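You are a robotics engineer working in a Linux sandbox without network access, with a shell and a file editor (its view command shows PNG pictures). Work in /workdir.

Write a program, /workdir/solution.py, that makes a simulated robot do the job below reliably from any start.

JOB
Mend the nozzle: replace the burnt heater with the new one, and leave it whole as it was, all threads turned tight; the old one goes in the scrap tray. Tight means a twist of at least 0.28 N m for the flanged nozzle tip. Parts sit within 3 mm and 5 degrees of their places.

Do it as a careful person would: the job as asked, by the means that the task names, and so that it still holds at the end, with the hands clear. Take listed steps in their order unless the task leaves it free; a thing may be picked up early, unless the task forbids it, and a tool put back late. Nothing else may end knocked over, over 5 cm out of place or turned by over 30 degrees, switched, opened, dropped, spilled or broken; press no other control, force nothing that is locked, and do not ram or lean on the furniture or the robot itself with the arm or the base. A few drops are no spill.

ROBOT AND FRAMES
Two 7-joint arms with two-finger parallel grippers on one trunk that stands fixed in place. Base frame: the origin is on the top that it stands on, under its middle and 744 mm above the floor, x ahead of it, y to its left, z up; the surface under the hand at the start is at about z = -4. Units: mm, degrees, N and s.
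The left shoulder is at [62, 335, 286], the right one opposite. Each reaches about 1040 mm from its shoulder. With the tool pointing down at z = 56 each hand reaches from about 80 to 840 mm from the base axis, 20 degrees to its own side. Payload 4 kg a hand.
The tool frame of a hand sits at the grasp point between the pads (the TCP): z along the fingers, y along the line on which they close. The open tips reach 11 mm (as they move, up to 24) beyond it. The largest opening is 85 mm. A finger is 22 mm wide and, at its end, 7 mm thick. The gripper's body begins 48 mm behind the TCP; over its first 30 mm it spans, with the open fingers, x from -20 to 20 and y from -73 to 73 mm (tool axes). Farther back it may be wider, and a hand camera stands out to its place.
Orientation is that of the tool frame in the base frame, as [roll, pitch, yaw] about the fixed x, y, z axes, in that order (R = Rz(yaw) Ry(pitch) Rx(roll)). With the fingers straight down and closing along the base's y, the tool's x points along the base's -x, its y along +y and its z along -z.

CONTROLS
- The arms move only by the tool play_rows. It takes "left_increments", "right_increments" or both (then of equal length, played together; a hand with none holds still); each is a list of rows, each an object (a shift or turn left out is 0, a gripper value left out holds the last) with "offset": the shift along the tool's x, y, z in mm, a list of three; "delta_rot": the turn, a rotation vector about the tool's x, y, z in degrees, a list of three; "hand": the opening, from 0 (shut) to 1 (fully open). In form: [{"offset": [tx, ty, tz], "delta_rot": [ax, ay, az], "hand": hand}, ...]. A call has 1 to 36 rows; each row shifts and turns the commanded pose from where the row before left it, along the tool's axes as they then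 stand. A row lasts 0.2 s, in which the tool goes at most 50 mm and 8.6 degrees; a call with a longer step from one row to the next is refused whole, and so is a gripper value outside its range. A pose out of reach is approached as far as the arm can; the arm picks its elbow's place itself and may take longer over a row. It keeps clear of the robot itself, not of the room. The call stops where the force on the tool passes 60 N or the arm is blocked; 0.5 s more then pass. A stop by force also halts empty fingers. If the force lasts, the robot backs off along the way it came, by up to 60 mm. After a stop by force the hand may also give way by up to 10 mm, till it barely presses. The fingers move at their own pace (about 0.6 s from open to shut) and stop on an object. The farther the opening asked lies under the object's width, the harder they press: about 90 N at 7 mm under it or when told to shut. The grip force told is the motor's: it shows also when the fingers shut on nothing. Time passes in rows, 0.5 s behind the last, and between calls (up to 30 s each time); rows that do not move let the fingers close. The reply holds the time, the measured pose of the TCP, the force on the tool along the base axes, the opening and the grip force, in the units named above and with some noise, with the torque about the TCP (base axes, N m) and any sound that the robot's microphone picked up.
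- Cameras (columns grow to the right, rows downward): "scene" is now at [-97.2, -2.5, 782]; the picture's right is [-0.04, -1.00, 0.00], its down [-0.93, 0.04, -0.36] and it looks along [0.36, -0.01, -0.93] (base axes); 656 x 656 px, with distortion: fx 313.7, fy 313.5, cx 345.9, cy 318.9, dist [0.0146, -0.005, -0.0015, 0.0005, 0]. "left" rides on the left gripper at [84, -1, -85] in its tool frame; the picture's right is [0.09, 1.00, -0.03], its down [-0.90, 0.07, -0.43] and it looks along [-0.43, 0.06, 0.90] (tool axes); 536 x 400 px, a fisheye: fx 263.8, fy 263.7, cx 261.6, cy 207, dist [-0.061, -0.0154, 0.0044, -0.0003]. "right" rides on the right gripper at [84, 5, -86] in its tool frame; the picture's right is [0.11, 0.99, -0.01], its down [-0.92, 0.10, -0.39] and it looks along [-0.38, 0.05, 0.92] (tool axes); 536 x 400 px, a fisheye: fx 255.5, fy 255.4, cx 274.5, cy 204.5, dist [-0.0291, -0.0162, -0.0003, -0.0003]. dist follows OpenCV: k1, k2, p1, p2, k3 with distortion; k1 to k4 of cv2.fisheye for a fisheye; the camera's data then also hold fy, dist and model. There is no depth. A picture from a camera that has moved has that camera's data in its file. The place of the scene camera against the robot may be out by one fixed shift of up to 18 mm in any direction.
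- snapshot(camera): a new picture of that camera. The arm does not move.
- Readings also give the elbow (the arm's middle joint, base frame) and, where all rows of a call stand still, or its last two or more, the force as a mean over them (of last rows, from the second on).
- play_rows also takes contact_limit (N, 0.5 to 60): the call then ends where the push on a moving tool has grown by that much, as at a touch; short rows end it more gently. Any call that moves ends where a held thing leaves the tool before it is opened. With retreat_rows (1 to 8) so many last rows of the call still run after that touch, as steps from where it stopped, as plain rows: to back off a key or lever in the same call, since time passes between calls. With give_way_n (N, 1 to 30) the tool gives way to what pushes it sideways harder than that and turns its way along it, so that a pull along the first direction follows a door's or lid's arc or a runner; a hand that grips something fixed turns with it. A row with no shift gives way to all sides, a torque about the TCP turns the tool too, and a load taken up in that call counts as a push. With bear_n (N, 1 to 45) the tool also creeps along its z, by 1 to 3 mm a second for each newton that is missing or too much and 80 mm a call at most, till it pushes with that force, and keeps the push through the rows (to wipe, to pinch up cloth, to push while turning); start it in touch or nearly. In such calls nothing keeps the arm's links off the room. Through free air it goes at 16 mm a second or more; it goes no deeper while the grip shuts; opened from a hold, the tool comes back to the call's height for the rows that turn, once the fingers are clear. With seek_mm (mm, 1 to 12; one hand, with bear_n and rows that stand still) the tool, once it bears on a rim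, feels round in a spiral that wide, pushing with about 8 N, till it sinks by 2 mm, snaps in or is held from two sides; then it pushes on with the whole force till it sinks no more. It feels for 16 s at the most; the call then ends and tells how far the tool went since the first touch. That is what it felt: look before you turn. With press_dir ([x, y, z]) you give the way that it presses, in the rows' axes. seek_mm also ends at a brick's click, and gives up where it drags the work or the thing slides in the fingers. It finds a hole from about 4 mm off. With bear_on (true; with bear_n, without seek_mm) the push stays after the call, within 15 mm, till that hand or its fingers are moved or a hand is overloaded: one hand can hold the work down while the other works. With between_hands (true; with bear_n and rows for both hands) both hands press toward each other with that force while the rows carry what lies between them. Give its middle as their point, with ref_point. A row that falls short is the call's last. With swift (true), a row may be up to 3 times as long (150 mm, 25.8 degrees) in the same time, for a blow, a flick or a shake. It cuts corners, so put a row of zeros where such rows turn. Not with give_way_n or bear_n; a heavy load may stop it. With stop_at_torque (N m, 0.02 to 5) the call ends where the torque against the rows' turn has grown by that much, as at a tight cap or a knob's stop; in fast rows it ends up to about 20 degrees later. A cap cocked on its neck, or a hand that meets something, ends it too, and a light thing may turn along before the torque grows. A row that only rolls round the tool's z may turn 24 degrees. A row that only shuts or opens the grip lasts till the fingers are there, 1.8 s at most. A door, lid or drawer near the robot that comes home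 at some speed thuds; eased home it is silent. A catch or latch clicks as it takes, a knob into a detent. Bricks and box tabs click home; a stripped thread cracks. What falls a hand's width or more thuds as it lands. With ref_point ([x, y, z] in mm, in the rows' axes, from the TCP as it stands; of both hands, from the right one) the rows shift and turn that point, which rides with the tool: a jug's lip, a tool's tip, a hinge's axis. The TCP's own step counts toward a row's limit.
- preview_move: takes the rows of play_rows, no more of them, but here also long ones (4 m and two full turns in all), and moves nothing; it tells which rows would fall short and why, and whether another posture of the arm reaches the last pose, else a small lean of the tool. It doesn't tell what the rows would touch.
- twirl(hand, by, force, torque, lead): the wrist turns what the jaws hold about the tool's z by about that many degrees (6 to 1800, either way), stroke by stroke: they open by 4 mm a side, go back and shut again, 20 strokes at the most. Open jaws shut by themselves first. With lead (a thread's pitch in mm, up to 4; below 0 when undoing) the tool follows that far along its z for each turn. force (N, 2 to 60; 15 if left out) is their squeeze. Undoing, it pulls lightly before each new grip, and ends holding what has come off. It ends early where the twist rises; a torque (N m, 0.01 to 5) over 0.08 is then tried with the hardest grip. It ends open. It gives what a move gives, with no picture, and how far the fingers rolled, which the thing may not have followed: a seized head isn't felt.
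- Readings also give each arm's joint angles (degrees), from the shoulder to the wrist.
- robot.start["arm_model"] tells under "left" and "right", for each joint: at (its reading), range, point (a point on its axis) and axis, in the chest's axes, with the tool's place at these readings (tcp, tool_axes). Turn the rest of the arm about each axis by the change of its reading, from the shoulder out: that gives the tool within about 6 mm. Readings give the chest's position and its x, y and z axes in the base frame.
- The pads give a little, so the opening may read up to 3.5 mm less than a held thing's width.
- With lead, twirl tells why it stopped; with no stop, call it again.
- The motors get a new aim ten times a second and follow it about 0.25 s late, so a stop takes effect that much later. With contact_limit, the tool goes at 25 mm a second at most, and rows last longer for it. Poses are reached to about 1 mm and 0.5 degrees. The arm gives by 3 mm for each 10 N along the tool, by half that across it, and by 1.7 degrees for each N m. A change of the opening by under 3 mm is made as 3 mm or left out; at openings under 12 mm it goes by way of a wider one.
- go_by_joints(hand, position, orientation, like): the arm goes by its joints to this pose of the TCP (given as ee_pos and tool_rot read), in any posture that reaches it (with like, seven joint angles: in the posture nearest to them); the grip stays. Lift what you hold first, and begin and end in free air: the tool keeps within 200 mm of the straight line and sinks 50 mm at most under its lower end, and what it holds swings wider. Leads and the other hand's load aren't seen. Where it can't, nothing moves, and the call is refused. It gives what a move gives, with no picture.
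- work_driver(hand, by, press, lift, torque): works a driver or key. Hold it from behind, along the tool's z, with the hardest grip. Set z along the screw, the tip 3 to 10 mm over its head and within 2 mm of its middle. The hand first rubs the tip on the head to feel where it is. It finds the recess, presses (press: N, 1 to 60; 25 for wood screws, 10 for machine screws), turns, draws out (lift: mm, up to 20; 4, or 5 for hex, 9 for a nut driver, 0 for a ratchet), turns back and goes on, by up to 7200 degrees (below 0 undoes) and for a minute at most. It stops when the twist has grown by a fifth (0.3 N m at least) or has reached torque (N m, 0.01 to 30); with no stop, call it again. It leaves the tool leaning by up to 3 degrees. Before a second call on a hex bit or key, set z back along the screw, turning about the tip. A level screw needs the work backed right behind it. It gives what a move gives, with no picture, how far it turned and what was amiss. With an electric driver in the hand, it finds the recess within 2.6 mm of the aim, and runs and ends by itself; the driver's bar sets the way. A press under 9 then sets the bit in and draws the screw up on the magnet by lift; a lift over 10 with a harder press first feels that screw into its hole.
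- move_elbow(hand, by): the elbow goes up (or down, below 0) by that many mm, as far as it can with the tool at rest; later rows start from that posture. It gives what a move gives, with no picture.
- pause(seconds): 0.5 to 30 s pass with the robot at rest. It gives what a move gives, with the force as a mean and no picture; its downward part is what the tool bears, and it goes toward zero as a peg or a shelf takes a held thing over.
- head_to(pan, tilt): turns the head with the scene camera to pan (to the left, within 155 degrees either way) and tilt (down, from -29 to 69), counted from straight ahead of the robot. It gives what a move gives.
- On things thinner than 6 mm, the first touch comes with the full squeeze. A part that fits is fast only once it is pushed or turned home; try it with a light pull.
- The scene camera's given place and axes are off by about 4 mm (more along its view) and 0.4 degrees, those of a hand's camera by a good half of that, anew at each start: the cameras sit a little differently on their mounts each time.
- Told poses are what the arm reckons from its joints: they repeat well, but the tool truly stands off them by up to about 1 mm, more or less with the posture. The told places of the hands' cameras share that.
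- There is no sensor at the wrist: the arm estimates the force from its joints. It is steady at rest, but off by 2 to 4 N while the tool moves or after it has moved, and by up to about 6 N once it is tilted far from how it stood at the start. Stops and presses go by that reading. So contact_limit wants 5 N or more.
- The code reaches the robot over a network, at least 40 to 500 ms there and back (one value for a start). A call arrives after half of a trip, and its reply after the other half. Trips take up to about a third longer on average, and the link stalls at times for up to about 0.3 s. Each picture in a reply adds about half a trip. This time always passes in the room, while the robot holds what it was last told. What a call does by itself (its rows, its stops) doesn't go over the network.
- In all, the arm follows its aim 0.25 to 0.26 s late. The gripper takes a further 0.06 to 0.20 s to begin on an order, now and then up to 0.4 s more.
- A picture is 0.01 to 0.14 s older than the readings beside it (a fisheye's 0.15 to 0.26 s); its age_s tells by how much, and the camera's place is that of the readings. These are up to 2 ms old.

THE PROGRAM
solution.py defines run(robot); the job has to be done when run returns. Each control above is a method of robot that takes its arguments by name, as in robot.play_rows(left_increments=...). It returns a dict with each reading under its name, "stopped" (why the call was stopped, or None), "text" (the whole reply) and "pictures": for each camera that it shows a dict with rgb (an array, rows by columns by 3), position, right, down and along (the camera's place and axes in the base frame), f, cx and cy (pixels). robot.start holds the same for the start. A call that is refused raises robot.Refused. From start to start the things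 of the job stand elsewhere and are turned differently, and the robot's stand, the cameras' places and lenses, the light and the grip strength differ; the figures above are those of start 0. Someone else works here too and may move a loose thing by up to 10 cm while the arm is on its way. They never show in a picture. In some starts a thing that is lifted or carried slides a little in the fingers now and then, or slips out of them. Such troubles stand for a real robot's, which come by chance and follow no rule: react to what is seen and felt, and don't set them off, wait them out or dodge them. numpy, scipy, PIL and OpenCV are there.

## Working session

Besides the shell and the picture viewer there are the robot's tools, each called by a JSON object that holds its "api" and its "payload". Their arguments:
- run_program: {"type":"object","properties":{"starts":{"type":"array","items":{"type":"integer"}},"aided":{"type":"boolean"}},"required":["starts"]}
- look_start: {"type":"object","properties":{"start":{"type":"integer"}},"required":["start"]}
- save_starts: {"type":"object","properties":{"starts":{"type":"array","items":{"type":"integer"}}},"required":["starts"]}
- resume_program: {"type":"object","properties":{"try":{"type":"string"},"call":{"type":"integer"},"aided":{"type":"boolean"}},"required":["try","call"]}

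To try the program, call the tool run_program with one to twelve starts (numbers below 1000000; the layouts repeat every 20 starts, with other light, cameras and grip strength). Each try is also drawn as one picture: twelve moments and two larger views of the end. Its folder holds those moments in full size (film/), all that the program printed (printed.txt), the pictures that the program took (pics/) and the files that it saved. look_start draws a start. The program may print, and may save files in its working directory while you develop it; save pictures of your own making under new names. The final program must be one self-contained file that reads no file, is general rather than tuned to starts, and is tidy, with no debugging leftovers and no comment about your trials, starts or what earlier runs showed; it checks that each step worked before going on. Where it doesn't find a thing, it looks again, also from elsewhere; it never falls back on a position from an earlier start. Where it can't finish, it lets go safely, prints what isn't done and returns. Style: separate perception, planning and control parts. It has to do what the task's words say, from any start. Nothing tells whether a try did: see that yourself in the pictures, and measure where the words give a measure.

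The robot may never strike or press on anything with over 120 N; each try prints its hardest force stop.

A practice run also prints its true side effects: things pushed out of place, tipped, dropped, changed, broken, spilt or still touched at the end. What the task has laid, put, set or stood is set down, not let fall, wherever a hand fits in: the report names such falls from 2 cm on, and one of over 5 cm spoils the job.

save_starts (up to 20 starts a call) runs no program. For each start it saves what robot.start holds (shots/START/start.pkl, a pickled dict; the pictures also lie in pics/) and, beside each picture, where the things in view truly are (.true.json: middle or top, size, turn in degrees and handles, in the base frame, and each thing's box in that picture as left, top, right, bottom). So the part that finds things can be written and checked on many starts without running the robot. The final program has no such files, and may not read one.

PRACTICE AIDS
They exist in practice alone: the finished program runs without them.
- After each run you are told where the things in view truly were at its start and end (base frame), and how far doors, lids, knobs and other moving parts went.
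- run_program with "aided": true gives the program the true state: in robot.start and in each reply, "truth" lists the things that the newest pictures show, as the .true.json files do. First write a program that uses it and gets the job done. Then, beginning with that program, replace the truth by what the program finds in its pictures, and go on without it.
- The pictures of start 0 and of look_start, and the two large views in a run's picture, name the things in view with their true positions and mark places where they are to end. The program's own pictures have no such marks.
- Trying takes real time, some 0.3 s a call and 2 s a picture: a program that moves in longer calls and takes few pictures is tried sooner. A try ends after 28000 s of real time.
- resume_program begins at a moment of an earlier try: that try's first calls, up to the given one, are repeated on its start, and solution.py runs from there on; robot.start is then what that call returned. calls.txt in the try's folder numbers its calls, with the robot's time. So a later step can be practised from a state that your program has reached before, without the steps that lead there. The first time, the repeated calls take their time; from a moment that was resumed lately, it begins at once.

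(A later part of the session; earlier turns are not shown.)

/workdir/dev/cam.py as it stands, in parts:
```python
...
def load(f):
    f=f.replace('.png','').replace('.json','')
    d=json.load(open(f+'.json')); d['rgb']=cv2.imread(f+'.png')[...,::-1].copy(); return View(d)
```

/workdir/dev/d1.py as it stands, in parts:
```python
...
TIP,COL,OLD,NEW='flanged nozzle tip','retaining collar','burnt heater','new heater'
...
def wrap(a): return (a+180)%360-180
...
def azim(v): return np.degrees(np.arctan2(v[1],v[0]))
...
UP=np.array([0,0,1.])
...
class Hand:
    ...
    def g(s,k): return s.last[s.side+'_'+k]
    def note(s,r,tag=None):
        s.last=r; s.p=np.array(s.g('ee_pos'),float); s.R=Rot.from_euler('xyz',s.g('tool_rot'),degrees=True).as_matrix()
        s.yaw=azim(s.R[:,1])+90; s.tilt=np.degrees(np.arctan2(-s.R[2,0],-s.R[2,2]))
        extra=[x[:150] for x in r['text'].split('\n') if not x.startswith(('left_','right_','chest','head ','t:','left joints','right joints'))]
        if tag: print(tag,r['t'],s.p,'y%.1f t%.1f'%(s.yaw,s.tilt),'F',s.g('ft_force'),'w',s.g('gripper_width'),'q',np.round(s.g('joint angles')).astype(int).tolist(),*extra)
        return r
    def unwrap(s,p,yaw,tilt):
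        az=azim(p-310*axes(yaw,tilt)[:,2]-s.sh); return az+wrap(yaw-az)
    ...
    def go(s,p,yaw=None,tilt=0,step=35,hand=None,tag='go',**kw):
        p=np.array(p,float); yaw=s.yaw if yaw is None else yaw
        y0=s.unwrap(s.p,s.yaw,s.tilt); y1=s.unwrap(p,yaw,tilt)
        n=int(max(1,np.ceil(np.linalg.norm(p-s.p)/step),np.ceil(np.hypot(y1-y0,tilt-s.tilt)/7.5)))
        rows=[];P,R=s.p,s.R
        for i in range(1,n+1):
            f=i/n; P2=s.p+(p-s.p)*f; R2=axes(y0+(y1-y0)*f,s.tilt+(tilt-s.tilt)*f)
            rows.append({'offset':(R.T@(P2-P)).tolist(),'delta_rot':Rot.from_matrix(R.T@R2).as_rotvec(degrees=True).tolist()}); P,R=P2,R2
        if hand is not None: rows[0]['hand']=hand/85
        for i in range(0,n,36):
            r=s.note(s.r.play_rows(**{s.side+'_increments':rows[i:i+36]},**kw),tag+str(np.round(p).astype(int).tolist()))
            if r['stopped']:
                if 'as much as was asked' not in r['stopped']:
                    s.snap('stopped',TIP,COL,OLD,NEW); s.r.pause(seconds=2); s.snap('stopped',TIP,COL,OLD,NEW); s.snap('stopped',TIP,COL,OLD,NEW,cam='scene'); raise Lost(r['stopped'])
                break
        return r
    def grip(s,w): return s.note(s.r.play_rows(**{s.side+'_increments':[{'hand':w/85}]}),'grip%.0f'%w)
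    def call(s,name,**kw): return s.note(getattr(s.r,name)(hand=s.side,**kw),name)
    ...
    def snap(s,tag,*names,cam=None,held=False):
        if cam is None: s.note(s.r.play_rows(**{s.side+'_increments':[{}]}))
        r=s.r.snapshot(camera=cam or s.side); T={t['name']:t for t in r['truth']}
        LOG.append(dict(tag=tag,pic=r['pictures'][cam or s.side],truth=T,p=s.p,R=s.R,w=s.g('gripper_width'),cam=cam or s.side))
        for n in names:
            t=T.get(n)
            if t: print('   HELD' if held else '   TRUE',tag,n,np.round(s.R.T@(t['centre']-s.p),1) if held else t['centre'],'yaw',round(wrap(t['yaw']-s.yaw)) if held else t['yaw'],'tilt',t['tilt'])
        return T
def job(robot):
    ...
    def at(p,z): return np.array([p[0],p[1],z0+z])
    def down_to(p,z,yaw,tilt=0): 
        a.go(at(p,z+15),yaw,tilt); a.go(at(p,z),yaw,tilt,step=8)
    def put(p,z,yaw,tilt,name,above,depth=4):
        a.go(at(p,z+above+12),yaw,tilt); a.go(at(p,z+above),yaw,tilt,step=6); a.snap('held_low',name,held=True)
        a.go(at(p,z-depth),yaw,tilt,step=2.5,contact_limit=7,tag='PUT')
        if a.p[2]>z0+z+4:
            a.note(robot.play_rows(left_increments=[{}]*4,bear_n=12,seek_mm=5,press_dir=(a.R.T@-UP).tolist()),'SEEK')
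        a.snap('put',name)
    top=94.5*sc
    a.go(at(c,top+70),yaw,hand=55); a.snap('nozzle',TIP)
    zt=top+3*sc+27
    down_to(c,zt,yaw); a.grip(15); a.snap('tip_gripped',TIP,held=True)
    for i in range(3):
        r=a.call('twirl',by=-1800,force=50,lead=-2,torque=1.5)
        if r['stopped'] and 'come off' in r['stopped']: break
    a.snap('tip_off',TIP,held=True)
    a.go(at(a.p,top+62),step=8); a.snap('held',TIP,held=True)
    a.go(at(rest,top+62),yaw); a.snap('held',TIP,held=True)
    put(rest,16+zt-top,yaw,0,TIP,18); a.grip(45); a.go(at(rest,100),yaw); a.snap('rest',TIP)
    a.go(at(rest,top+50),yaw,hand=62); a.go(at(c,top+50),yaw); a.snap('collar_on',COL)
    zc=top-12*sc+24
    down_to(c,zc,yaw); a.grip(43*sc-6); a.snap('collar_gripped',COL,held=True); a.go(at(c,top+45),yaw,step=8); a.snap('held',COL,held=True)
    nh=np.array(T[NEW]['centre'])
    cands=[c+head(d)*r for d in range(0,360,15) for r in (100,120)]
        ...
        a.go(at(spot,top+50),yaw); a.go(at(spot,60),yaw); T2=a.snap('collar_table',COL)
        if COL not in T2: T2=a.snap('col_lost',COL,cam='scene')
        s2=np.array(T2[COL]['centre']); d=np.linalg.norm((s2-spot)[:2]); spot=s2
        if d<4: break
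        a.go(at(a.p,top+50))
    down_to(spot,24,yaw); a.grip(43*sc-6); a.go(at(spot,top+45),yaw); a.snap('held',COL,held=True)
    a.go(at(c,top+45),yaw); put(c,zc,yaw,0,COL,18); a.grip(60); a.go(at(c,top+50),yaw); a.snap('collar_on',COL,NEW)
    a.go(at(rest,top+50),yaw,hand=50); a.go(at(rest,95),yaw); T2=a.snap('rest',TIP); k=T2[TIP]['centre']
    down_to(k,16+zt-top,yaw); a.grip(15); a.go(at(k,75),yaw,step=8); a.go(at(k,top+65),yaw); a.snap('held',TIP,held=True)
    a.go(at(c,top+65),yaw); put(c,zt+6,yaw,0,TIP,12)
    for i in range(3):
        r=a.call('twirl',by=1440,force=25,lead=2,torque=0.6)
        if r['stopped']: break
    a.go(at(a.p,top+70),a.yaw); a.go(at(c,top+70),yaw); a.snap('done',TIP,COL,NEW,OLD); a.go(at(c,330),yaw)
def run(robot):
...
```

{"api": "run_program", "payload": {"starts": [0,14,6,11], "aided": true}}

```text
start 0: the program ran to its end; ended at 388 s after 211 calls; force stops 0; side effects: none; picture: runs/008_start0/film.png
truly, at the start (base frame, mm): new heater middle [2.0, -138.0, 16.0], turned -20.0 degrees; retaining collar middle [210.0, -49.0, 85.0], turned -85.0 degrees; flanged nozzle tip middle [210.0, -49.0, 104.0], turned 79.0 degrees; burnt heater middle [208.0, -49.0, 59.0], turned -85.0 degrees; scrap tray top [199.0, 145.0, 0.0], turned -87.0 degrees; leaflet middle [518.0, -66.0, 137.0], turned -74.0 degrees
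truly, at the end (base frame, mm): new heater middle [2.0, -138.0, 16.0], turned -20.0 degrees; retaining collar middle [210.0, -49.0, 85.0], turned -85.0 degrees; flanged nozzle tip middle [286.0, -71.0, 11.0], turned -155.0 degrees; burnt heater middle [208.0, -49.0, 59.0], turned -85.0 degrees; scrap tray top [189.0, 143.0, 0.0], turned -85.0 degrees; scrap tray middle [189.0, 143.0, 11.0], turned -85.0 degrees; leaflet middle [518.0, -66.0, 137.0], turned -74.0 degrees

start 14: the program ran to its end; ended at 423 s after 187 calls; force stops 1, the hardest at 60 N; side effects: the hand isn't clear of noz collar; picture: runs/008_start14/film.png
truly, at the start (base frame, mm): new heater middle [72.0, -223.0, 9.0], turned -23.0 degrees; retaining collar middle [224.0, -84.0, 76.0], turned -97.0 degrees; flanged nozzle tip middle [224.0, -84.0, 95.0], turned -67.0 degrees; burnt heater middle [222.0, -84.0, 51.0], turned -97.0 degrees; scrap tray top [259.0, 180.0, -6.0], turned -87.0 degrees; steel flask middle [508.0, -474.0, 111.0], turned 135.0 degrees; leaflet middle [532.0, -132.0, 113.0], turned -92.0 degrees; scrap tray middle [259.0, 180.0, 5.0], turned -87.0 degrees
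truly, at the end (base frame, mm): new heater middle [225.0, -87.0, 51.0], turned 8.0 degrees; retaining collar middle [224.0, -84.0, 76.0], turned 12.0 degrees; flanged nozzle tip middle [217.0, -82.0, 99.0], turned -65.0 degrees; burnt heater middle [257.0, 180.0, 13.0], turned -97.0 degrees; scrap tray top [259.0, 180.0, -6.0], turned -87.0 degrees; scrap tray middle [259.0, 180.0, 5.0], turned -87.0 degrees; leaflet middle [532.0, -132.0, 113.0], turned -92.0 degrees

start 6: the program ran to its end; ended at 468 s after 210 calls; force stops 0; side effects: none; picture: runs/008_start6/film.png
truly, at the start (base frame, mm): new heater middle [179.0, -239.0, 18.0], turned 178.0 degrees; retaining collar middle [246.0, -2.0, 85.0], turned -100.0 degrees; flanged nozzle tip middle [246.0, -2.0, 103.0], turned 7.0 degrees; burnt heater middle [244.0, -2.0, 60.0], turned -100.0 degrees; scrap tray top [217.0, 259.0, 3.0], turned -127.0 degrees; leaflet middle [454.0, -108.0, 133.0], turned -108.0 degrees; mould cleaner spray middle [549.0, -495.0, 134.0], turned 4.0 degrees; scrap tray middle [217.0, 259.0, 15.0], turned -127.0 degrees
truly, at the end (base frame, mm): new heater middle [179.0, -239.0, 18.0], turned 178.0 degrees; retaining collar middle [246.0, -3.0, 85.0], turned -54.0 degrees; flanged nozzle tip middle [262.0, -58.0, 33.0], turned -25.0 degrees; burnt heater middle [244.0, -4.0, 60.0], turned -47.0 degrees; scrap tray top [217.0, 259.0, 3.0], turned -127.0 degrees; leaflet middle [454.0, -108.0, 133.0], turned -108.0 degrees; scrap tray middle [217.0, 259.0, 15.0], turned -127.0 degrees

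start 11: the program crashed; ended at 222 s after 68 calls; force stops 0; side effects: noz tip was dropped, not set down; picture: runs/008_start11/film.png
truly, at the start (base frame, mm): new heater middle [510.0, 252.0, 13.0], turned 124.0 degrees; retaining collar middle [382.0, 51.0, 78.0], turned 100.0 degrees; flanged nozzle tip middle [382.0, 51.0, 95.0], turned -125.0 degrees; burnt heater middle [384.0, 52.0, 53.0], turned 100.0 degrees; scrap tray top [483.0, -154.0, -1.0], turned 118.0 degrees; scrap tray middle [483.0, -154.0, 10.0], turned 118.0 degrees; leaflet middle [196.0, -50.0, 121.0], turned 102.0 degrees; dusty filter cartridge middle [461.0, -468.0, 59.0], turned -89.0 degrees
truly, at the end (base frame, mm): new heater middle [510.0, 252.0, 13.0], turned 124.0 degrees; retaining collar middle [382.0, 51.0, 78.0], turned 100.0 degrees; flanged nozzle tip middle [352.0, 140.0, 16.0], turned 72.0 degrees; burnt heater middle [384.0, 52.0, 53.0], turned 100.0 degrees; scrap tray top [494.0, -149.0, -1.0], turned 114.0 degrees; leaflet middle [258.0, -24.0, 121.0], turned 118.0 degrees; scrap tray middle [494.0, -149.0, 10.0], turned 114.0 degrees
h, approached as far as the arm can: row 1 (row 1: joint 6, 7 at its end (1 is at the shoulder); short by 5.0 mm and 7.0 degrees) the left forearm leant on something, up to 9 N
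go[301, 164, 58] 201.5 [364.7  77.3 144.1] y210.9 t-0.4 F [-0.5, 1.0, -1.2] w 27.1 q [82, 85, 122, 112, -72, 118, -175] left hand out of reach, approached as far as the arm can: row 1 (row 1: joint 6, 7 at its end (1 is at the shoulder); short by 5.0 mm and 6.0 degrees) the left forearm leant on something, up to 7 N
   HELD held_low flanged nozzle tip [-0.2 -0.3 20.1] yaw -140 tilt 0
PUT[301, 164, 36] 210.4 [355.  133.3 126.1] y228.1 t-3.0 F [0.6, 0.8, -3.1] w 27.1 q [76, 85, 123, 124, -71, 117, -175] the left forearm leant on something, up to 16 N
PUT[301, 164, 36] 216.0 [352.8 164.4 114.8] y239.8 t-6.4 F [0.0, 1.0, -2.2] w 27.1 q [70, 85, 122, 130, -71, 117, -176] the left forearm leant on something, up to 28 N
SEEK 219.7 [349.8 149.1 108.6] y238.5 t-8.0 F [-1.0, 0.8, -3.2] w 27.1 q [72, 85, 120, 132, -73, 117, -175] the left forearm leant on something, up to 71 N hardest press of base, trunk or arm so far: 71 N stops so far: 1 stopped in row 4 (left hand): the arm was blocked (forearm on something outside); the commanded pose is now the measured one
   TRUE put flanged nozzle tip [351.0, 145.0, 89.0] yaw 97.0 tilt 11
grip45 221.8 [349.8 149.  108.5] y238.4 t-8.0 F [-1.0, 0.8, -2.1] w 44.9 q [72, 85, 120, 132, -73, 117, -175] hardest press of base, trunk or arm so far: 71 N stops so far: 1
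Traceback (most recent call last):
  File "solution.py", line 157, in run
    try: job(robot)
         ~~~^^^^^^^
  File "solution.py", line 105, in job
    put(rest,16+zt-top,yaw,0,TIP,18); a.grip(45); a.go(at(rest,100),yaw); a.snap('rest',TIP)
                                                  ~~~~^^^^^^^^^^^^^^^^^^
  File "solution.py", line 41, in go
    r=s.note(s.r.play_rows(**{s.side+'_increments':rows[i:i+36]},**kw),tag+str(np.round(p).astype(int).tolist()))
             ~~~~~~~~~~~~~^^^^^^^^^^^^^^^^^^^^^^^^^^^^^^^^^^^^^^^^^^^^
Refused: row 1 steps farther than a row can; nothing moved
```

```bash
cd /workdir; sed -n 3,30p runs/008_start0/printed.txt | sed 's/ F \[[^]]*\]//; s/left hand out of reach, approached as far as the arm can/OOR/' | cut -c1-190; echo; grep -h "twirl" runs/008_start{14,6,11}/printed.txt | cut -c1-260
```

```text
go_by_joints 19.3 [ 230.  -590.2  469.6] y180.2 t0.1 w 85.2 q [-31, 0, 26, 77, 0, 103, -122]
go_by_joints 23.7 [209.9 -49.2 395.7] y181.5 t-0.0 w 85.2 q [70, 13, 2, 76, 0, 92, 111]
go[368, 14, 376] 32.5 [368.3  14.6 376. ] y44.4 t-0.0 w 85.2 q [74, 20, 43, 74, -14, 91, -77]
go[77, 57, 376] 41.7 [ 76.8  55.7 375.9] y143.8 t-0.1 w 85.2 q [94, -6, 7, 99, 1, 87, 129]
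go[185, -217, 376] 47.0 [ 184.6 -218.   375.6] y252.7 t0.4 w 85.2 q [86, 38, 25, 41, -16, 104, 38]
go[210, -49, 376] 52.4 [209.  -49.4 376.4] y161.6 t0.2 w 85.2 q [75, 12, 9, 80, -2, 88, 132]
go[231, -85, 171] 54.4 [232.2 -84.1 170.5] y156.9 t-0.3 w 85.2 q [74, 27, 9, 98, -5, 56, 141]
go[231, -85, 196] 59.2 [231.  -85.1 195.3] y246.6 t20.2 w 85.2 q [97, 39, 36, 81, -7, 79, 52]
go[231, -85, 171] 64.0 [230.5 -84.8 171.3] y-23.0 t-0.1 w 85.2 q [104, 36, 58, 99, -33, 64, -13]
go[231, -85, 196] 68.9 [231.4 -84.6 195.9] y66.6 t-14.9 w 85.2 q [109, 45, 65, 86, -27, 80, -109]
go[231, -85, 256] 75.0 [231.  -84.9 256.9] y-68.4 t-0.4 w 85.2 q [89, 23, 31, 90, -12, 70, 12]
go[210, -49, 161] 80.2 [210.4 -48.4 160.4] y185.0 t-0.0 w 55.3 q [73, 23, 6, 107, -3, 50, 110]
   TRUE nozzle flanged nozzle tip [210.0, -49.0, 104.0] yaw 79.0 tilt 0
go[210, -49, 136] 82.6 [210.1 -48.6 135.3] y184.7 t-0.1 w 55.3 q [72, 26, 6, 109, -4, 46, 111]
go[210, -49, 121] 83.9 [209.7 -49.5 121.5] y185.2 t-0.1 w 55.3 q [72, 27, 5, 110, -4, 43, 110]
grip15 85.5 [209.8 -49.5 121.5] y185.2 t-0.1 w 29.6 q [72, 27, 5, 110, -4, 43, 110]
   HELD tip_gripped flanged nozzle tip [-0.3  0.5 17.5] yaw -106 tilt 0
twirl 150.2 [210.2 -49.5 125.7] y45.0 t0.3 w 44.4 q [90, 29, 30, 110, -20, 46, -94] fingers rolled: -760.0 strokes: 5
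twirl 171.6 [209.3 -49.8 130.7] y125.0 t0.2 w 29.6 q [101, 32, 47, 110, -30, 51, -164] fingers rolled: -260.0 strokes: 2 stopped: it has come off its thread and is still held
   HELD tip_off flanged nozzle tip [ 0.3  1.  17.6] yaw -105 tilt 0
go[209, -50, 153] 174.7 [209.7 -49.8 153.6] y124.9 t0.2 w 29.6 q [103, 30, 49, 109, -28, 54, -166]
   HELD held flanged nozzle tip [-0.1  0.2 17.5] yaw -105 tilt 0
go[281, -168, 153] 177.9 [ 239.7 -100.   153.5] y150.4 t-0.1 w 29.6 q [108, 48, 72, 97, -47, 72, -175] OOR: row 5 (row 5: the arm would meet the robot's body; short by 15.0 mm and 7.0 degree
   HELD held flanged nozzle tip [-0.3  0.1 18.5] yaw -105 tilt 0
go[281, -168, 72] 180.4 [ 239.7 -100.   153.4] y150.4 t-0.1 w 29.6 q [108, 48, 72, 97, -47, 72, -175] OOR: row 1 (row 1: the arm would meet the robot's body; short by 23.0 mm and 7.0 degrees
go[281, -168, 60] 181.4 [ 239.9 -100.   152.6] y150.9 t-0.1 w 29.6 q [108, 48, 72, 97, -47, 72, -176] OOR: row 1 (row 1: the arm would meet the robot's body; short by 5.0 mm and 1.0 degrees)
   HELD held_low flanged nozzle tip [-0.1 -0.  17.6] yaw -105 tilt 0
PUT[281, -168, 38] 190.8 [ 239.9 -101.   151.8] y150.9 t-0.1 w 29.6 q [108, 48, 72, 97, -48, 72, -176]

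twirl 147.0 [224.7 -84.5 115.3] y41.8 t0.8 F [1.0, -0.7, 0.6] w 43.9 q [88, 33, 29, 104, -22, 48, -89] fingers rolled: -760.0 strokes: 5
twirl 227.4 [224.6 -84.3 119. ] y-22.9 t0.5 F [1.0, -0.6, 1.4] w 43.6 q [73, 31, 8, 103, -7, 46, -39] fingers rolled: -642.0 strokes: 7 stopped: the twist at the wrist rose to the torque asked for
twirl 240.7 [223.9 -84.1 119. ] y-13.9 t0.3 F [1.5, 0.2, 0.9] w 40.0 q [74, 31, 10, 103, -8, 46, -47] fingers rolled: -6.0 strokes: 2 stopped: the twist at the wrist rose to the torque asked for
twirl 152.4 [245.8  -2.2 125.3] y49.4 t0.3 F [0.5, 3.0, 1.1] w 44.8 q [86, 26, 35, 116, -22, 44, -87] fingers rolled: -760.0 strokes: 5
twirl 210.0 [245.9  -2.9 132.1] y139.3 t0.3 F [1.2, 1.1, -2.1] w 29.6 q [100, 32, 56, 115, -34, 51, -165] fingers rolled: -630.0 strokes: 5 stopped: it has come off its thread and is still held
twirl 462.7 [268.8  27.4 103.4] y189.0 t-0.3 F [2.0, 0.2, -0.6] w 0.0 q [98, 90, 121, 121, -75, 117, -163] fingers rolled: 0.0 strokes: 0 stopped: the jaws are shut, and hold nothing
twirl 156.5 [382.1  51.1 117.6] y179.8 t0.2 F [-1.3, 1.5, -1.1] w 40.9 q [83, 46, 69, 108, -48, 62, -175] fingers rolled: -890.0 strokes: 6
twirl 193.3 [382.1  50.3 124.9] y169.8 t-0.3 F [-2.3, -0.1, -3.3] w 27.1 q [82, 43, 66, 107, -45, 62, -168] fingers rolled: -350.0 strokes: 3 stopped: it has come off its thread and is still held
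```

```bash
cd /workdir; grep -A14 "tip_gripped" runs/008_start14/printed.txt | grep -v ^twirl | cut -c1-300; grep -B2 "tip_gripped" runs/008_start14/printed.txt | cut -c1-200; ls runs/008_start14/film;  python3 - <<'EOF'
import pickle,cv2,numpy as np
L=pickle.load(open('runs/008_start14/log.pkl','rb'))
ims=[l['pic']['rgb'][...,::-1] for l in L if l['tag'] in('survey','station','tip_off') and l['cam']!='scene']
ims=[cv2.resize(i,None,fx=.8,fy=.8) for i in ims[1:13]]
cv2.imwrite('v/a.png',np.vstack([np.hstack(ims[i:i+4]) for i in range(0,12,4)]))
EOF
```

```text
   HELD tip_gripped flanged nozzle tip [ 0.4  0.7 16.3] yaw 112 tilt 0
   HELD tip_off flanged nozzle tip [ 0.2 -0.4 20. ] yaw -105 tilt 0
go[224, -84, 143] 243.4 [224.7 -84.1 143.6] y-13.9 t0.3 F [1.1, 0.0, 0.3] w 40.0 q [75, 29, 10, 101, -7, 51, -48]
   HELD held flanged nozzle tip [-0.4 -0.1 44.2] yaw -105 tilt 0
go[268, -215, 143] 250.1 [ 267.6 -216.1  142.7] y181.5 t0.3 F [1.0, 0.3, 0.1] w 40.0 q [54, 49, -31, 69, 25, 69, 93]
   HELD held flanged nozzle tip [ 39.8 133.1  43.6] yaw 59 tilt 0
go[268, -215, 66] 252.8 [ 268.6 -215.1   65.6] y181.6 t0.3 F [0.9, -1.2, 1.0] w 40.0 q [55, 54, -29, 73, 28, 59, 91]
go[268, -215, 54] 254.0 [ 268.1 -215.1   54.4] y181.6 t-0.2 F [0.9, -0.6, 1.3] w 40.0 q [55, 55, -29, 74, 28, 58, 91]
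   HELD held_low flanged nozzle tip [ 40.7 132.1 -44.3] yaw 59 tilt 0
PUT[268, -215, 32] 258.0 [ 268.2 -216.3   31.3] y181.6 t-0.2 F [0.9, 0.9, 0.9] w 40.0 q [55, 57, -28, 74, 28, 56, 90]
   TRUE put flanged nozzle tip [224.0, -84.0, 99.0] yaw -119.0 tilt 0
grip45 260.6 [ 268.3 -216.3   31.7] y181.6 t-0.2 F [0.8, 0.7, 0.9] w 45.2 q [55, 57, -28, 74, 28, 56, 90]
go[224, -84, 111] 82.2 [224.3 -83.9 110.8] y181.7 t-0.1 F [1.5, -0.3, 0.3] w 55.2 q [69, 32, 2, 103, -1, 45, 112]
grip15 83.7 [224.4 -84.6 111.3] y181.2 t-0.1 F [0.4, -1.1, 1.1] w 29.2 q [69, 32, 1, 103, -1, 45, 112]
   HELD tip_gripped flanged nozzle tip [ 0.4  0.7 16.3] yaw 112 tilt 0
00_0s.png
01_24s.png
02_41s.png
03_53s.png
04_64s.png
05_84s.png
06_227s.png
07_269s.png
08_302s.png
09_354s.png
10_393s.png
11_423s.png
```

View /workdir/v/a.png

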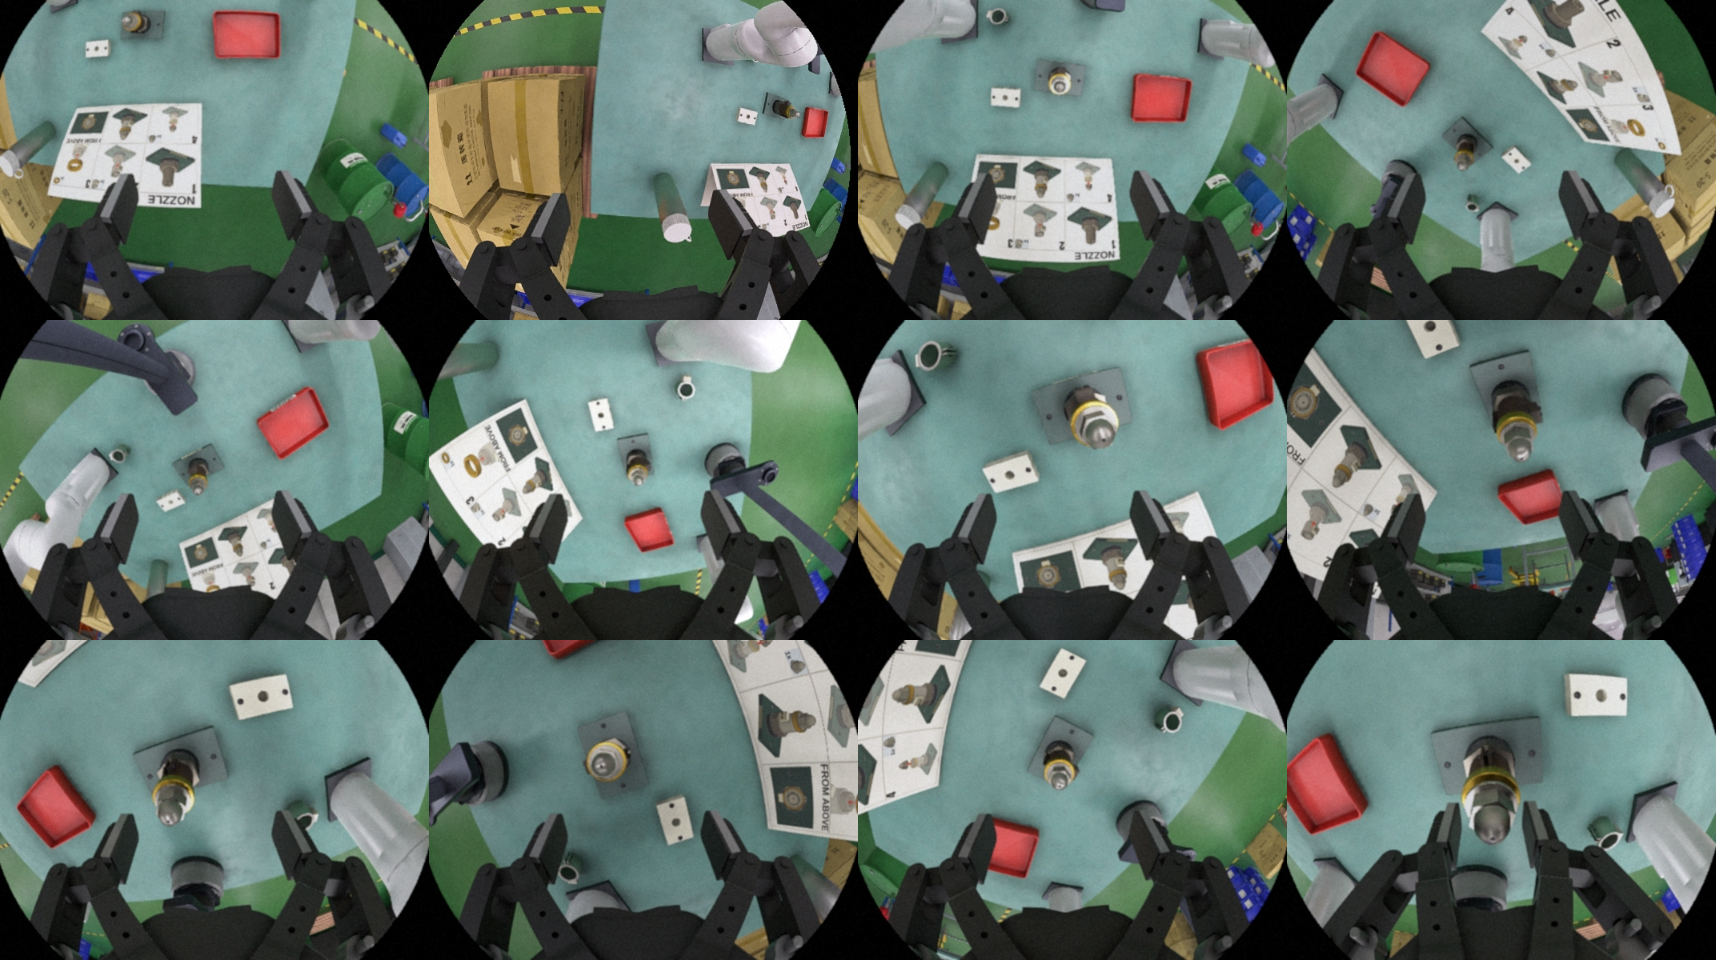

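```bash
cd /workdir; grep -n -m1 twirl runs/008_start14/calls.txt; python3 - <<'EOF'
s=open('dev/d1.py').read()
s=s.replace("y0=s.unwrap(s.p,s.yaw,s.tilt);","y0=azim(s.p-310*s.R[:,2]-s.sh)+s.sign*s.g('joint angles')[6]; y0+=wrap(s.yaw-y0);")
s=s.replace("np.ceil(np.hypot(y1-y0,tilt-s.tilt)/7.5)","np.ceil(np.hypot(y1-y0,tilt-s.tilt)/7)")
s=s.replace("    def grip(s,w)","""    def roll(s,deg,rise=0,per=15,**kw):
        n=int(np.ceil(abs(deg)/per))
        r=s.note(s.r.play_rows(**{s.side+'_increments':[{'offset':[0,0,-rise/n],'delta_rot':[0,0,deg/n]}]*n},**kw),'roll%d'%deg); print('   Tz',s.g('ft_torque')[2]); return r
    def grip(s,w)""")
open('dev/d1.py','w').write(s)
open('dev/lib1.py','w').write(s[:s.index('def job')])
EOF
cat > dev/e7.py <<'EOF'
def run(robot):
    a=Hand(robot,'left'); c=np.array([224,-84,a.p[2]]); y=a.yaw
    for i in range(13):
        a.roll(-120,.67)
        z=a.p[2]; a.go(a.p+UP*3,step=1.5,tag='pull'); 
        T=a.snap('x'); print('STROKE',i,'rise %.1f'%(a.p[2]-z),'F',a.g('ft_force'),'w',a.g('gripper_width'),T[TIP]['centre'],T[TIP]['yaw'],T[TIP]['tilt'],a.last['t'])
        if a.p[2]-z>2.2 and i>10: break
        c[2]=z; a.go(c); a.grip(42); a.roll(120); a.go(c,y); a.grip(15)
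    a.call('move_elbow',by=300)
    print('\n'*3000)
EOF
cat dev/lib1.py dev/e7.py > solution.py
```

```text
48:48 147.0 s twirl
```

{"api": "resume_program", "payload": {"try": "008_start14", "call": 47, "aided": true}}

```text
start 14: the program ran to its end; ended at 229 s after 104 calls; force stops 0; side effects: noz tip is still touched; picture: runs/009_start14/film.png
truly, at the start (base frame, mm): new heater middle [72.0, -223.0, 9.0], turned -23.0 degrees; retaining collar middle [224.0, -84.0, 76.0], turned -97.0 degrees; flanged nozzle tip middle [224.0, -84.0, 95.0], turned -67.0 degrees; burnt heater middle [222.0, -84.0, 51.0], turned -97.0 degrees; scrap tray top [259.0, 180.0, -6.0], turned -87.0 degrees; leaflet middle [532.0, -132.0, 113.0], turned -92.0 degrees; scrap tray middle [259.0, 180.0, 5.0], turned -87.0 degrees
truly, at the end (base frame, mm): new heater middle [72.0, -223.0, 9.0], turned -23.0 degrees; retaining collar middle [225.0, -85.0, 76.0], turned -97.0 degrees; flanged nozzle tip middle [227.0, -90.0, 100.0], turned -39.0 degrees; burnt heater middle [222.0, -84.0, 51.0], turned -97.0 degrees; scrap tray top [259.0, 180.0, -6.0], turned -87.0 degrees; scrap tray middle [259.0, 180.0, 5.0], turned -87.0 degrees; leaflet middle [532.0, -132.0, 113.0], turned -92.0 degrees
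```

```bash
cd /workdir; D=$(ls -d runs/* | tail -1); grep -E "STROKE|move_el" $D/printed.txt; grep -A1 roll-120 $D/printed.txt | grep Tz | tr -d '\n'; echo; head -10 $D/printed.txt
```

```text
STROKE 0 rise 0.1 F [2.4, -6.0, -6.2] w 29.2 [224.0, -84.0, 95.0] 53.0 0 89.7
STROKE 1 rise -0.1 F [2.1, -5.4, -5.4] w 29.2 [224.0, -84.0, 96.0] 174.0 0 102.8
STROKE 2 rise 0.0 F [3.5, -6.2, -5.7] w 29.2 [224.0, -84.0, 96.0] -65.0 0 115.6
STROKE 3 rise 0.0 F [1.8, -5.3, -6.3] w 29.2 [224.0, -84.0, 97.0] 55.0 0 128.1
STROKE 4 rise 0.0 F [2.5, -5.4, -2.7] w 29.2 [224.0, -84.0, 97.0] 176.0 0 141.3
STROKE 5 rise 0.0 F [2.2, -5.6, -4.8] w 29.2 [224.0, -84.0, 98.0] -64.0 0 153.9
STROKE 6 rise 0.0 F [2.2, -4.7, -7.6] w 29.2 [224.0, -84.0, 99.0] 56.0 0 166.6
STROKE 7 rise 2.2 F [0.9, -1.1, 1.2] w 29.6 [223.0, -83.0, 103.0] 177.0 1 178.9
STROKE 8 rise 3.2 F [1.2, -1.7, 0.2] w 29.6 [224.0, -83.0, 102.0] -60.0 0 191.0
STROKE 9 rise 2.4 F [1.9, -1.7, 0.7] w 29.6 [223.0, -83.0, 102.0] 59.0 0 203.0
STROKE 10 rise 2.5 F [1.3, 0.1, 0.0] w 29.6 [224.0, -84.0, 101.0] -180.0 0 215.1
STROKE 11 rise 2.5 F [-0.2, 0.9, 0.7] w 27.6 [227.0, -90.0, 100.0] -39.0 36 227.3
move_elbow 228.8 [223.8 -84.3 123.5] y-58.6 t0.5 F [-0.2, 1.4, 0.8] w 27.6 q [82, 32, 20, 102, -14, 49, 3] left hand out of reach, approached as far as the arm can: row 1
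   Tz -0.1   Tz -0.07   Tz -0.11   Tz -0.11   Tz -0.26   Tz -0.21   Tz 0.05   Tz 0.01   Tz -0.07   Tz -0.06   Tz -0.02   Tz 0.13
roll-120 87.6 [224.7 -84.9 111.5] y-58.6 t-0.4 F [1.4, -4.5, 0.3] w 29.2 q [93, 35, 36, 104, -27, 49, 15]
   Tz -0.1
pull[225, -85, 114] 88.7 [224.7 -84.9 111.6] y-58.5 t-0.2 F [2.6, -6.1, -6.3] w 29.2 q [93, 36, 38, 104, -28, 50, 16]
STROKE 0 rise 0.1 F [2.4, -6.0, -6.2] w 29.2 [224.0, -84.0, 95.0] 53.0 0 89.7
go[224, -84, 112] 91.1 [224.7 -85.  111.5] y-58.4 t-0.1 F [4.1, -7.6, -6.5] w 29.2 q [93, 36, 38, 104, -27, 50, 16]
grip42 93.3 [224.7 -85.  111.5] y-58.3 t-0.1 F [1.7, 0.0, 0.6] w 42.0 q [93, 36, 38, 104, -27, 50, 15]
roll120 95.8 [223.7 -83.  114.7] y181.2 t-0.3 F [-0.9, 0.6, 1.4] w 42.0 q [48, 36, -31, 102, 23, 49, 90]
   Tz 0.06
go[224, -84, 112] 96.7 [223.3 -84.4 111.2] y181.5 t-0.3 F [0.1, -0.2, 1.9] w 42.0 q [48, 36, -30, 102, 23, 49, 89]
grip15 98.2 [223.4 -84.8 111.7] y181.0 t-0.3 F [-0.3, -1.0, 2.4] w 29.2 q [48, 36, -30, 102, 23, 49, 90]
```

```bash
cd /workdir; python3 - <<'EOF'
s=open('dev/d1.py').read()
old=s[s.index("    down_to(c,zt,yaw); a.grip(15)"):s.index("    a.snap('tip_off'")]
s=s.replace(old,"""    def flats(p,yaw):
        AF=26.3*sc; ph=np.arange(-30,30.); err=np.zeros(60); off=0
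        for i in range(5):
            a.grip(15); w=a.g('gripper_width')
            if w<AF+.8: break
            err+=(AF/np.cos(np.pi/6)*np.cos(np.radians((off-ph)%60-30))-w)**2
            off=ph[np.argmin(err)]; a.grip(44); a.go(p,yaw+off)
        print('FLATS',i,w,w/sc); return yaw+off,w
    down_to(c,zt,yaw); ys=az-100; a.go(at(c,zt),ys); ys,w=flats(at(c,zt),ys); a.snap('tip_gripped',TIP,held=True)
    for i in range(14):
        a.roll(-120,.55); z=a.p[2]
        a.note(robot.play_rows(left_increments=[{'offset':[0,0,-1.5]}]*2),'pull')
        if a.p[2]-z>1.5: break
        a.note(robot.play_rows(left_increments=[{'offset':[0,0,3]},{'hand':44/85}]+[{'delta_rot':[0,0,20]}]*6))
        a.go(at(c,zt+.55*(i+1)),ys); a.grip(15)
    print('UNSCREWED',i+1,'loose',(T[TIP]['yaw']-psi)%360)
""")
old=s[s.index("    down_to(k,16+zt-top,yaw)"):s.index("    a.go(at(a.p,top+70),a.yaw)")]
s=s.replace(old,"""    down_to(k,16+zt-top,yaw); yk,w=flats(at(k,16+zt-top),yaw); a.go(at(k,75),yk,step=8); a.go(at(k,top+65),yk); a.snap('held',TIP,held=True)
    ys=az+20
    a.go(at(c,top+65),ys); put(c,zt+4,ys,0,TIP,12); zs=a.p[2]-z0; a.grip(44); a.snap('tip_standing',TIP); a.go(at(c,zs),ys); tot=0
    for i in range(14):
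        a.grip(w-2); print('   grip force',a.g('grip_force')); a.roll(4,-.7); y=a.yaw; r=a.roll(116,-.55,per=8,stop_at_torque=.3); tot+=4+(y-a.yaw+20)%360-20
        if r['stopped']:
            a.grip(15); tq=[]
            for j in range(15):
                a.note(robot.play_rows(left_increments=[{'delta_rot':[0,0,1]}])); tq.append((round(a.yaw,1).item(),a.g('ft_torque')[2]))
                if tq[-1][1]>.8: break
            print('TIGHT',tot,tq,a.g('gripper_width'))
            if tq[-1][1]>.8: break
        a.grip(44); a.go(at(c,zs-tot/360*1.65),ys-tot%60)
    a.grip(44)
""")
s=s.replace("zt=top+3*sc+27","zt=top+3*sc+26")
open('dev/d1.py','w').write(s)
EOF
cp dev/d1.py solution.py
```

```text
(no output)
```

{"api": "run_program", "payload": {"starts": [0,14,6,11], "aided": true}}

```text
start 0: the program ran to its end; ended at 513 s after 326 calls; force stops 0; side effects: none; picture: runs/010_start0/film.png
truly, at the start (base frame, mm): new heater middle [2.0, -138.0, 16.0], turned -20.0 degrees; retaining collar middle [210.0, -49.0, 85.0], turned -85.0 degrees; flanged nozzle tip middle [210.0, -49.0, 104.0], turned 79.0 degrees; burnt heater middle [208.0, -49.0, 59.0], turned -85.0 degrees; scrap tray top [199.0, 145.0, 0.0], turned -87.0 degrees; leaflet middle [518.0, -66.0, 137.0], turned -74.0 degrees; oil can middle [469.0, 328.0, 89.0], turned -36.0 degrees
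truly, at the end (base frame, mm): new heater middle [208.0, -49.0, 59.0], turned -86.0 degrees; retaining collar middle [210.0, -49.0, 85.0], turned -85.0 degrees; flanged nozzle tip middle [210.0, -49.0, 103.0], turned -9.0 degrees; burnt heater middle [197.0, 147.0, 20.0], turned -115.0 degrees; scrap tray top [199.0, 145.0, 0.0], turned -87.0 degrees; scrap tray middle [199.0, 145.0, 11.0], turned -87.0 degrees; leaflet middle [518.0, -66.0, 137.0], turned -74.0 degrees

start 14: the program ran to its end; ended at 281 s after 185 calls; force stops 0; side effects: none; picture: runs/010_start14/film.png
truly, at the start (base frame, mm): new heater middle [72.0, -223.0, 9.0], turned -23.0 degrees; retaining collar middle [224.0, -84.0, 76.0], turned -97.0 degrees; flanged nozzle tip middle [224.0, -84.0, 95.0], turned -67.0 degrees; burnt heater middle [222.0, -84.0, 51.0], turned -97.0 degrees; scrap tray top [259.0, 180.0, -6.0], turned -87.0 degrees; leaflet middle [532.0, -132.0, 113.0], turned -92.0 degrees; scrap tray middle [259.0, 180.0, 5.0], turned -87.0 degrees
truly, at the end (base frame, mm): new heater middle [182.0, -177.0, 8.0], turned -73.0 degrees; retaining collar middle [311.0, -33.0, -4.0], turned -96.0 degrees; flanged nozzle tip middle [269.0, -214.0, 18.0], turned 32.0 degrees; burnt heater middle [257.0, 180.0, 13.0], turned -96.0 degrees; scrap tray top [259.0, 180.0, -6.0], turned -87.0 degrees; scrap tray middle [259.0, 180.0, 5.0], turned -87.0 degrees; leaflet middle [532.0, -132.0, 113.0], turned -92.0 degrees

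start 6: the program ran to its end; ended at 501 s after 301 calls; force stops 0; side effects: none; picture: runs/010_start6/film.png
truly, at the start (base frame, mm): new heater middle [179.0, -239.0, 18.0], turned 178.0 degrees; retaining collar middle [246.0, -2.0, 85.0], turned -100.0 degrees; flanged nozzle tip middle [246.0, -2.0, 103.0], turned 7.0 degrees; burnt heater middle [244.0, -2.0, 60.0], turned -100.0 degrees; scrap tray top [217.0, 259.0, 3.0], turned -127.0 degrees; leaflet middle [454.0, -108.0, 133.0], turned -108.0 degrees; water bottle middle [452.0, 326.0, 99.0], turned -109.0 degrees; scrap tray middle [217.0, 259.0, 15.0], turned -127.0 degrees
truly, at the end (base frame, mm): new heater middle [244.0, -2.0, 60.0], turned -100.0 degrees; retaining collar middle [297.0, 72.0, 4.0], turned -100.0 degrees; flanged nozzle tip middle [246.0, -2.0, 103.0], turned -7.0 degrees; burnt heater middle [215.0, 260.0, 22.0], turned -100.0 degrees; scrap tray top [217.0, 259.0, 3.0], turned -127.0 degrees; leaflet middle [454.0, -108.0, 133.0], turned -108.0 degrees; scrap tray middle [217.0, 259.0, 15.0], turned -127.0 degrees

start 11: the program ran to its end; ended at 427 s after 303 calls; force stops 0; side effects: none; picture: runs/010_start11/film.png
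truly, at the start (base frame, mm): new heater middle [510.0, 252.0, 13.0], turned 124.0 degrees; retaining collar middle [382.0, 51.0, 78.0], turned 100.0 degrees; flanged nozzle tip middle [382.0, 51.0, 95.0], turned -125.0 degrees; burnt heater middle [384.0, 52.0, 53.0], turned 100.0 degrees; scrap tray top [483.0, -154.0, -1.0], turned 118.0 degrees; steel flask middle [497.0, 461.0, 115.0], turned 22.0 degrees; scrap tray middle [483.0, -154.0, 10.0], turned 118.0 degrees; leaflet middle [196.0, -50.0, 121.0], turned 102.0 degrees
truly, at the end (base frame, mm): new heater middle [385.0, 52.0, 53.0], turned 100.0 degrees; retaining collar middle [382.0, 51.0, 78.0], turned 100.0 degrees; flanged nozzle tip middle [382.0, 51.0, 94.0], turned -153.0 degrees; burnt heater middle [485.0, -155.0, 17.0], turned 100.0 degrees; scrap tray top [483.0, -154.0, -1.0], turned 118.0 degrees; leaflet middle [196.0, -50.0, 121.0], turned 102.0 degrees; scrap tray middle [483.0, -154.0, 10.0], turned 118.0 degrees
```

```bash
cd /workdir; for D in runs/010_*; do echo == $D; grep -E "FLATS|UNSCR|TIGHT|SEEK|LOST|out of reach|leant|plan|heard" $D/printed.txt | sed 's/ F \[[^]]*\]//; s/left hand out of reach, approached as far as the arm can/OOR/; s/np.float64//g' | cut -c1-200 | head -12; done
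```

```text
== runs/010_start0
FLATS 1 26.9 26.758421052631576
UNSCREWED 7 loose 164.0
SEEK 214.4 [302.6 -20.3  24.4] y185.0 t0.2 w 43.2 q [58, 40, 4, 111, -4, 29, 124] the left tool went since the first touch: [-4.7, 3.2, -0.1]
plan ((10.6), 5.0, (-25.0), 5)
plan ((36.11784544137052), -80.0, -145.0, 0)
FLATS 0 26.9 26.758421052631576
TIGHT 403.102094379684 [(268.2, 0.07), (267.2, 0.08), (266.3, 0.1), (265.3, 0.13), (264.3, 0.19), (263.3, 0.2), (262.3, 0.15), (261.3, 0.09), (260.4, 0.05), (259.4, 0.02), (258.5, 0.04), (257.2, 0.09)
TIGHT 823.104537810509 [(208.0, 0.03), (206.7, -0.02), (205.9, 0.05), (204.9, 0.1), (203.9, 0.07), (202.8, 0.05), (201.9, 0.17), (200.8, 0.1), (199.9, 0.17), (198.8, 0.18), (197.9, 0.19), (197.0, 0.11
TIGHT 967.9045378105089 [(244.6, 0.73), (243.8, 0.69), (242.8, 0.55), (241.8, 0.78), (241.0, 0.62), (240.1, 1.03)] 30.4
== runs/010_start11
FLATS 1 25.1 26.65112359550562
UNSCREWED 9 loose 135.0
plan ((0.0), 10.0, (10.0), 0)
plan (0.48, 34.0, 10.0, 0)
FLATS 0 25.1 26.65112359550562
TIGHT 1114.7956366411606 [(-55.9, 0.16), (-56.7, 0.32), (-57.5, -0.16), (-58.6, 0.42), (-59.5, 0.64), (-60.3, 0.42), (-61.1, 0.03), (-61.9, 0.6), (-62.8, 0.75), (-63.7, 0.24), (-64.6, 0.81)] 25.1
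== runs/010_start14
FLATS 2 25.6 26.584615384615386
UNSCREWED 8 loose 30.0
plan ((10.0), -7.0, (-7.0), 5)
plan (19.48, 37.0, -37.0, 0)
go[224, -84, 136] 275.2 [ 130.6 -167.4  136.1] y8.3 t0.3 w 30.4 q [96, 37, 23, 90, -17, 56, -76] heard: thud stopped in row 5 (left hand): the held thing left the tool; the commanded pose is now the m
LOST stopped in row 5 (left hand): the held thing left the tool; the commanded pose is now the measured one
== runs/010_start6
FLATS 2 26.0 26.706521739130437
UNSCREWED 10 loose 107.0
plan ((40.0), -10.0, (-10.0), 20)
plan (10.64, 283.0, 5.0, 0)
FLATS 0 26.0 26.706521739130437
TIGHT 1197.5944149983204 [(141.8, 0.92)] 26.4
```

```bash
cd /workdir; f(){ sed 's/ q \[[^]]*\]//; s/stopped in row \([0-9]*\) (left hand): the force.*/TOUCH/; s/retaining //' | cut -c1-170; }; grep -B5 -A2 SEEK runs/010_start0/printed.txt | f; echo; grep -A9 "new_gripped" runs/010_start14/printed.txt | f; echo; grep -A14 "TRUE new_on" runs/010_start6/printed.txt | f; echo; grep -A1 "roll116" runs/010_start0/printed.txt | f | grep -v '^--' | paste - - | cut -c1-100,168-; grep -m2 "grip force" runs/010_start0/printed.txt
```

```text
go[307, -23, 136] 190.9 [306.8 -22.4 136.5] y185.1 t-0.1 F [-0.2, 0.1, -2.9] w 43.2
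go[307, -23, 42] 192.3 [305.9 -22.9  41.2] y185.1 t-0.0 F [-0.5, -1.0, -1.7] w 43.2
go[307, -23, 30] 193.5 [306.8 -23.   30.2] y185.1 t-0.0 F [-0.4, -1.6, -1.9] w 43.2
   HELD held_low collar [-0.3  1.1 22.7] yaw 90 tilt 0
PUT[307, -23, 16] 196.9 [307.5 -24.   24.5] y185.1 t-0.0 F [0.1, 0.1, -1.1] w 43.2 TOUCH
SEEK 214.4 [302.6 -20.3  24.4] y185.0 t0.2 F [-2.1, -2.5, 4.5] w 43.2 the left tool went since the first touch: [-4.7, 3.2, -0.1]
   TRUE put collar [303.0, -19.0, 2.0] yaw -85.0 tilt 0
grip62 217.5 [302.7 -19.5  24.2] y185.1 t0.2 F [-1.4, -1.3, -2.1] w 62.1

   HELD new_gripped new heater [-1.6  0.6 11.8] yaw -60 tilt 0
go[73, -221, 136] 272.2 [  72.4 -221.1  135.8] y37.1 t-0.1 F [0.5, -0.2, -1.8] w 36.8
   HELD held new heater [-1.8  0.3 11.3] yaw -60 tilt 0
go[224, -84, 136] 275.2 [ 130.6 -167.4  136.1] y8.3 t0.3 F [1.6, -0.9, 1.2] w 30.4 heard: thud stopped in row 5 (left hand): the held thing left the tool; the commanded p
   TRUE stopped flanged nozzle tip [269.0, -214.0, 18.0] yaw 32.0 tilt 0
   TRUE stopped collar [311.0, -33.0, -4.0] yaw -96.0 tilt 0
   TRUE stopped burnt heater [257.0, 180.0, 13.0] yaw -96.0 tilt 0
   TRUE stopped new heater [182.0, -177.0, 8.0] yaw -73.0 tilt 90
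   TRUE stopped flanged nozzle tip [269.0, -214.0, 18.0] yaw 32.0 tilt 0
   TRUE stopped collar [311.0, -33.0, -4.0] yaw -96.0 tilt 0

   TRUE new_on new heater [244.0, -2.0, 60.0] yaw -100.0 tilt 0
go[296, 85, 141] 318.0 [294.8  84.8 140.6] y189.3 t0.1 F [0.2, -0.1, 0.9] w 60.4
go[296, 85, 59] 319.4 [295.9  84.4  59. ] y189.5 t0.1 F [0.4, 0.3, 0.9] w 60.4
   TRUE collar_table collar [295.0, 84.0, 4.0] yaw -100.0 tilt 0
go[295, 84, 38] 321.9 [295.5  84.2  37.1] y189.0 t-0.4 F [0.8, 0.5, -0.3] w 60.4
go[295, 84, 23] 323.1 [295.6  80.8  28.4] y189.1 t0.2 F [-1.0, -2.5, 11.7] w 61.6
grip36 324.6 [297.6  76.1  32.9] y188.8 t0.4 F [-3.5, -5.9, 19.9] w 36.8
go[295, 84, 136] 326.0 [293.5  88.4 126.5] y189.8 t0.0 F [1.0, 0.4, -1.4] w 35.6
   HELD held collar [ -0.8 -20.6 121.9] yaw 70 tilt 0
go[246, -2, 136] 329.7 [246.   -2.2 136.4] y189.3 t0.1 F [0.5, 0.5, -0.1] w 35.6
go[246, -2, 133] 330.7 [245.8  -1.1 133.4] y189.3 t0.2 F [0.6, 0.7, -0.2] w 35.6
go[246, -2, 121] 332.8 [246.3  -3.1 121.9] y189.3 t-0.4 F [1.6, 0.1, 1.3] w 35.6
   HELD held_low collar [-63.   66.4 117. ] yaw 71 tilt 0
PUT[246, -2, 99] 337.2 [246.2  -3.  101.5] y189.3 t0.2 F [-0.1, 0.4, 4.7] w 36.8
   TRUE put collar [297.0, 72.0, 4.0] yaw -100.0 tilt 0

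roll116 359.9 [209.6 -49.7 123.2] y191.4 t0.1 F [-1.7, -2.2, 0.7] w 26.9	   Tz 0.29
roll116 372.7 [210.2 -49.6 122.3] y191.8 t0.2 F [-2.7, -1.4, -1.4] w 26.4	   Tz 0.1
roll116 385.5 [210.1 -49.8 121.7] y191.1 t-0.0 F [-1.1, -0.8, -1.4] w 26.9	   Tz 0.19
roll116 396.1 [210.3 -49.1 121.4] y269.0 t-0.2 F [1.0, -1.0, -1.2] w 26.9 stopped in row 6 (left hanthe	   Tz 0.05
roll116 421.1 [210.7 -50.  121.2] y148.4 t0.2 F [3.1, -3.2, -1.6] w 29.6	   Tz -0.09
roll116 434.7 [212.  -50.9 120.8] y148.7 t0.3 F [6.4, -7.3, -1.4] w 29.6	   Tz 0.22
roll116 448.0 [213.1 -51.4 120.5] y148.7 t0.6 F [10.6, -10.1, -1.5] w 29.6	   Tz 0.05
roll116 459.9 [215.1 -46.9 120.7] y209.0 t0.5 F [-0.4, -0.5, 0.8] w 30.4 stopped in row 8 (left handhe 	   Tz 0.09
roll116 487.1 [211.  -50.1 119.6] y148.4 t0.3 F [1.1, -4.2, -2.1] w 30.4	   Tz 0.02
roll116 497.5 [210.1 -50.1 119.1] y243.9 t-0.0 F [-0.4, -0.2, -2.3] w 30.4 stopped in row 4 (left ha th	   Tz -0.1
   grip force 24.9
   grip force 25.9
```

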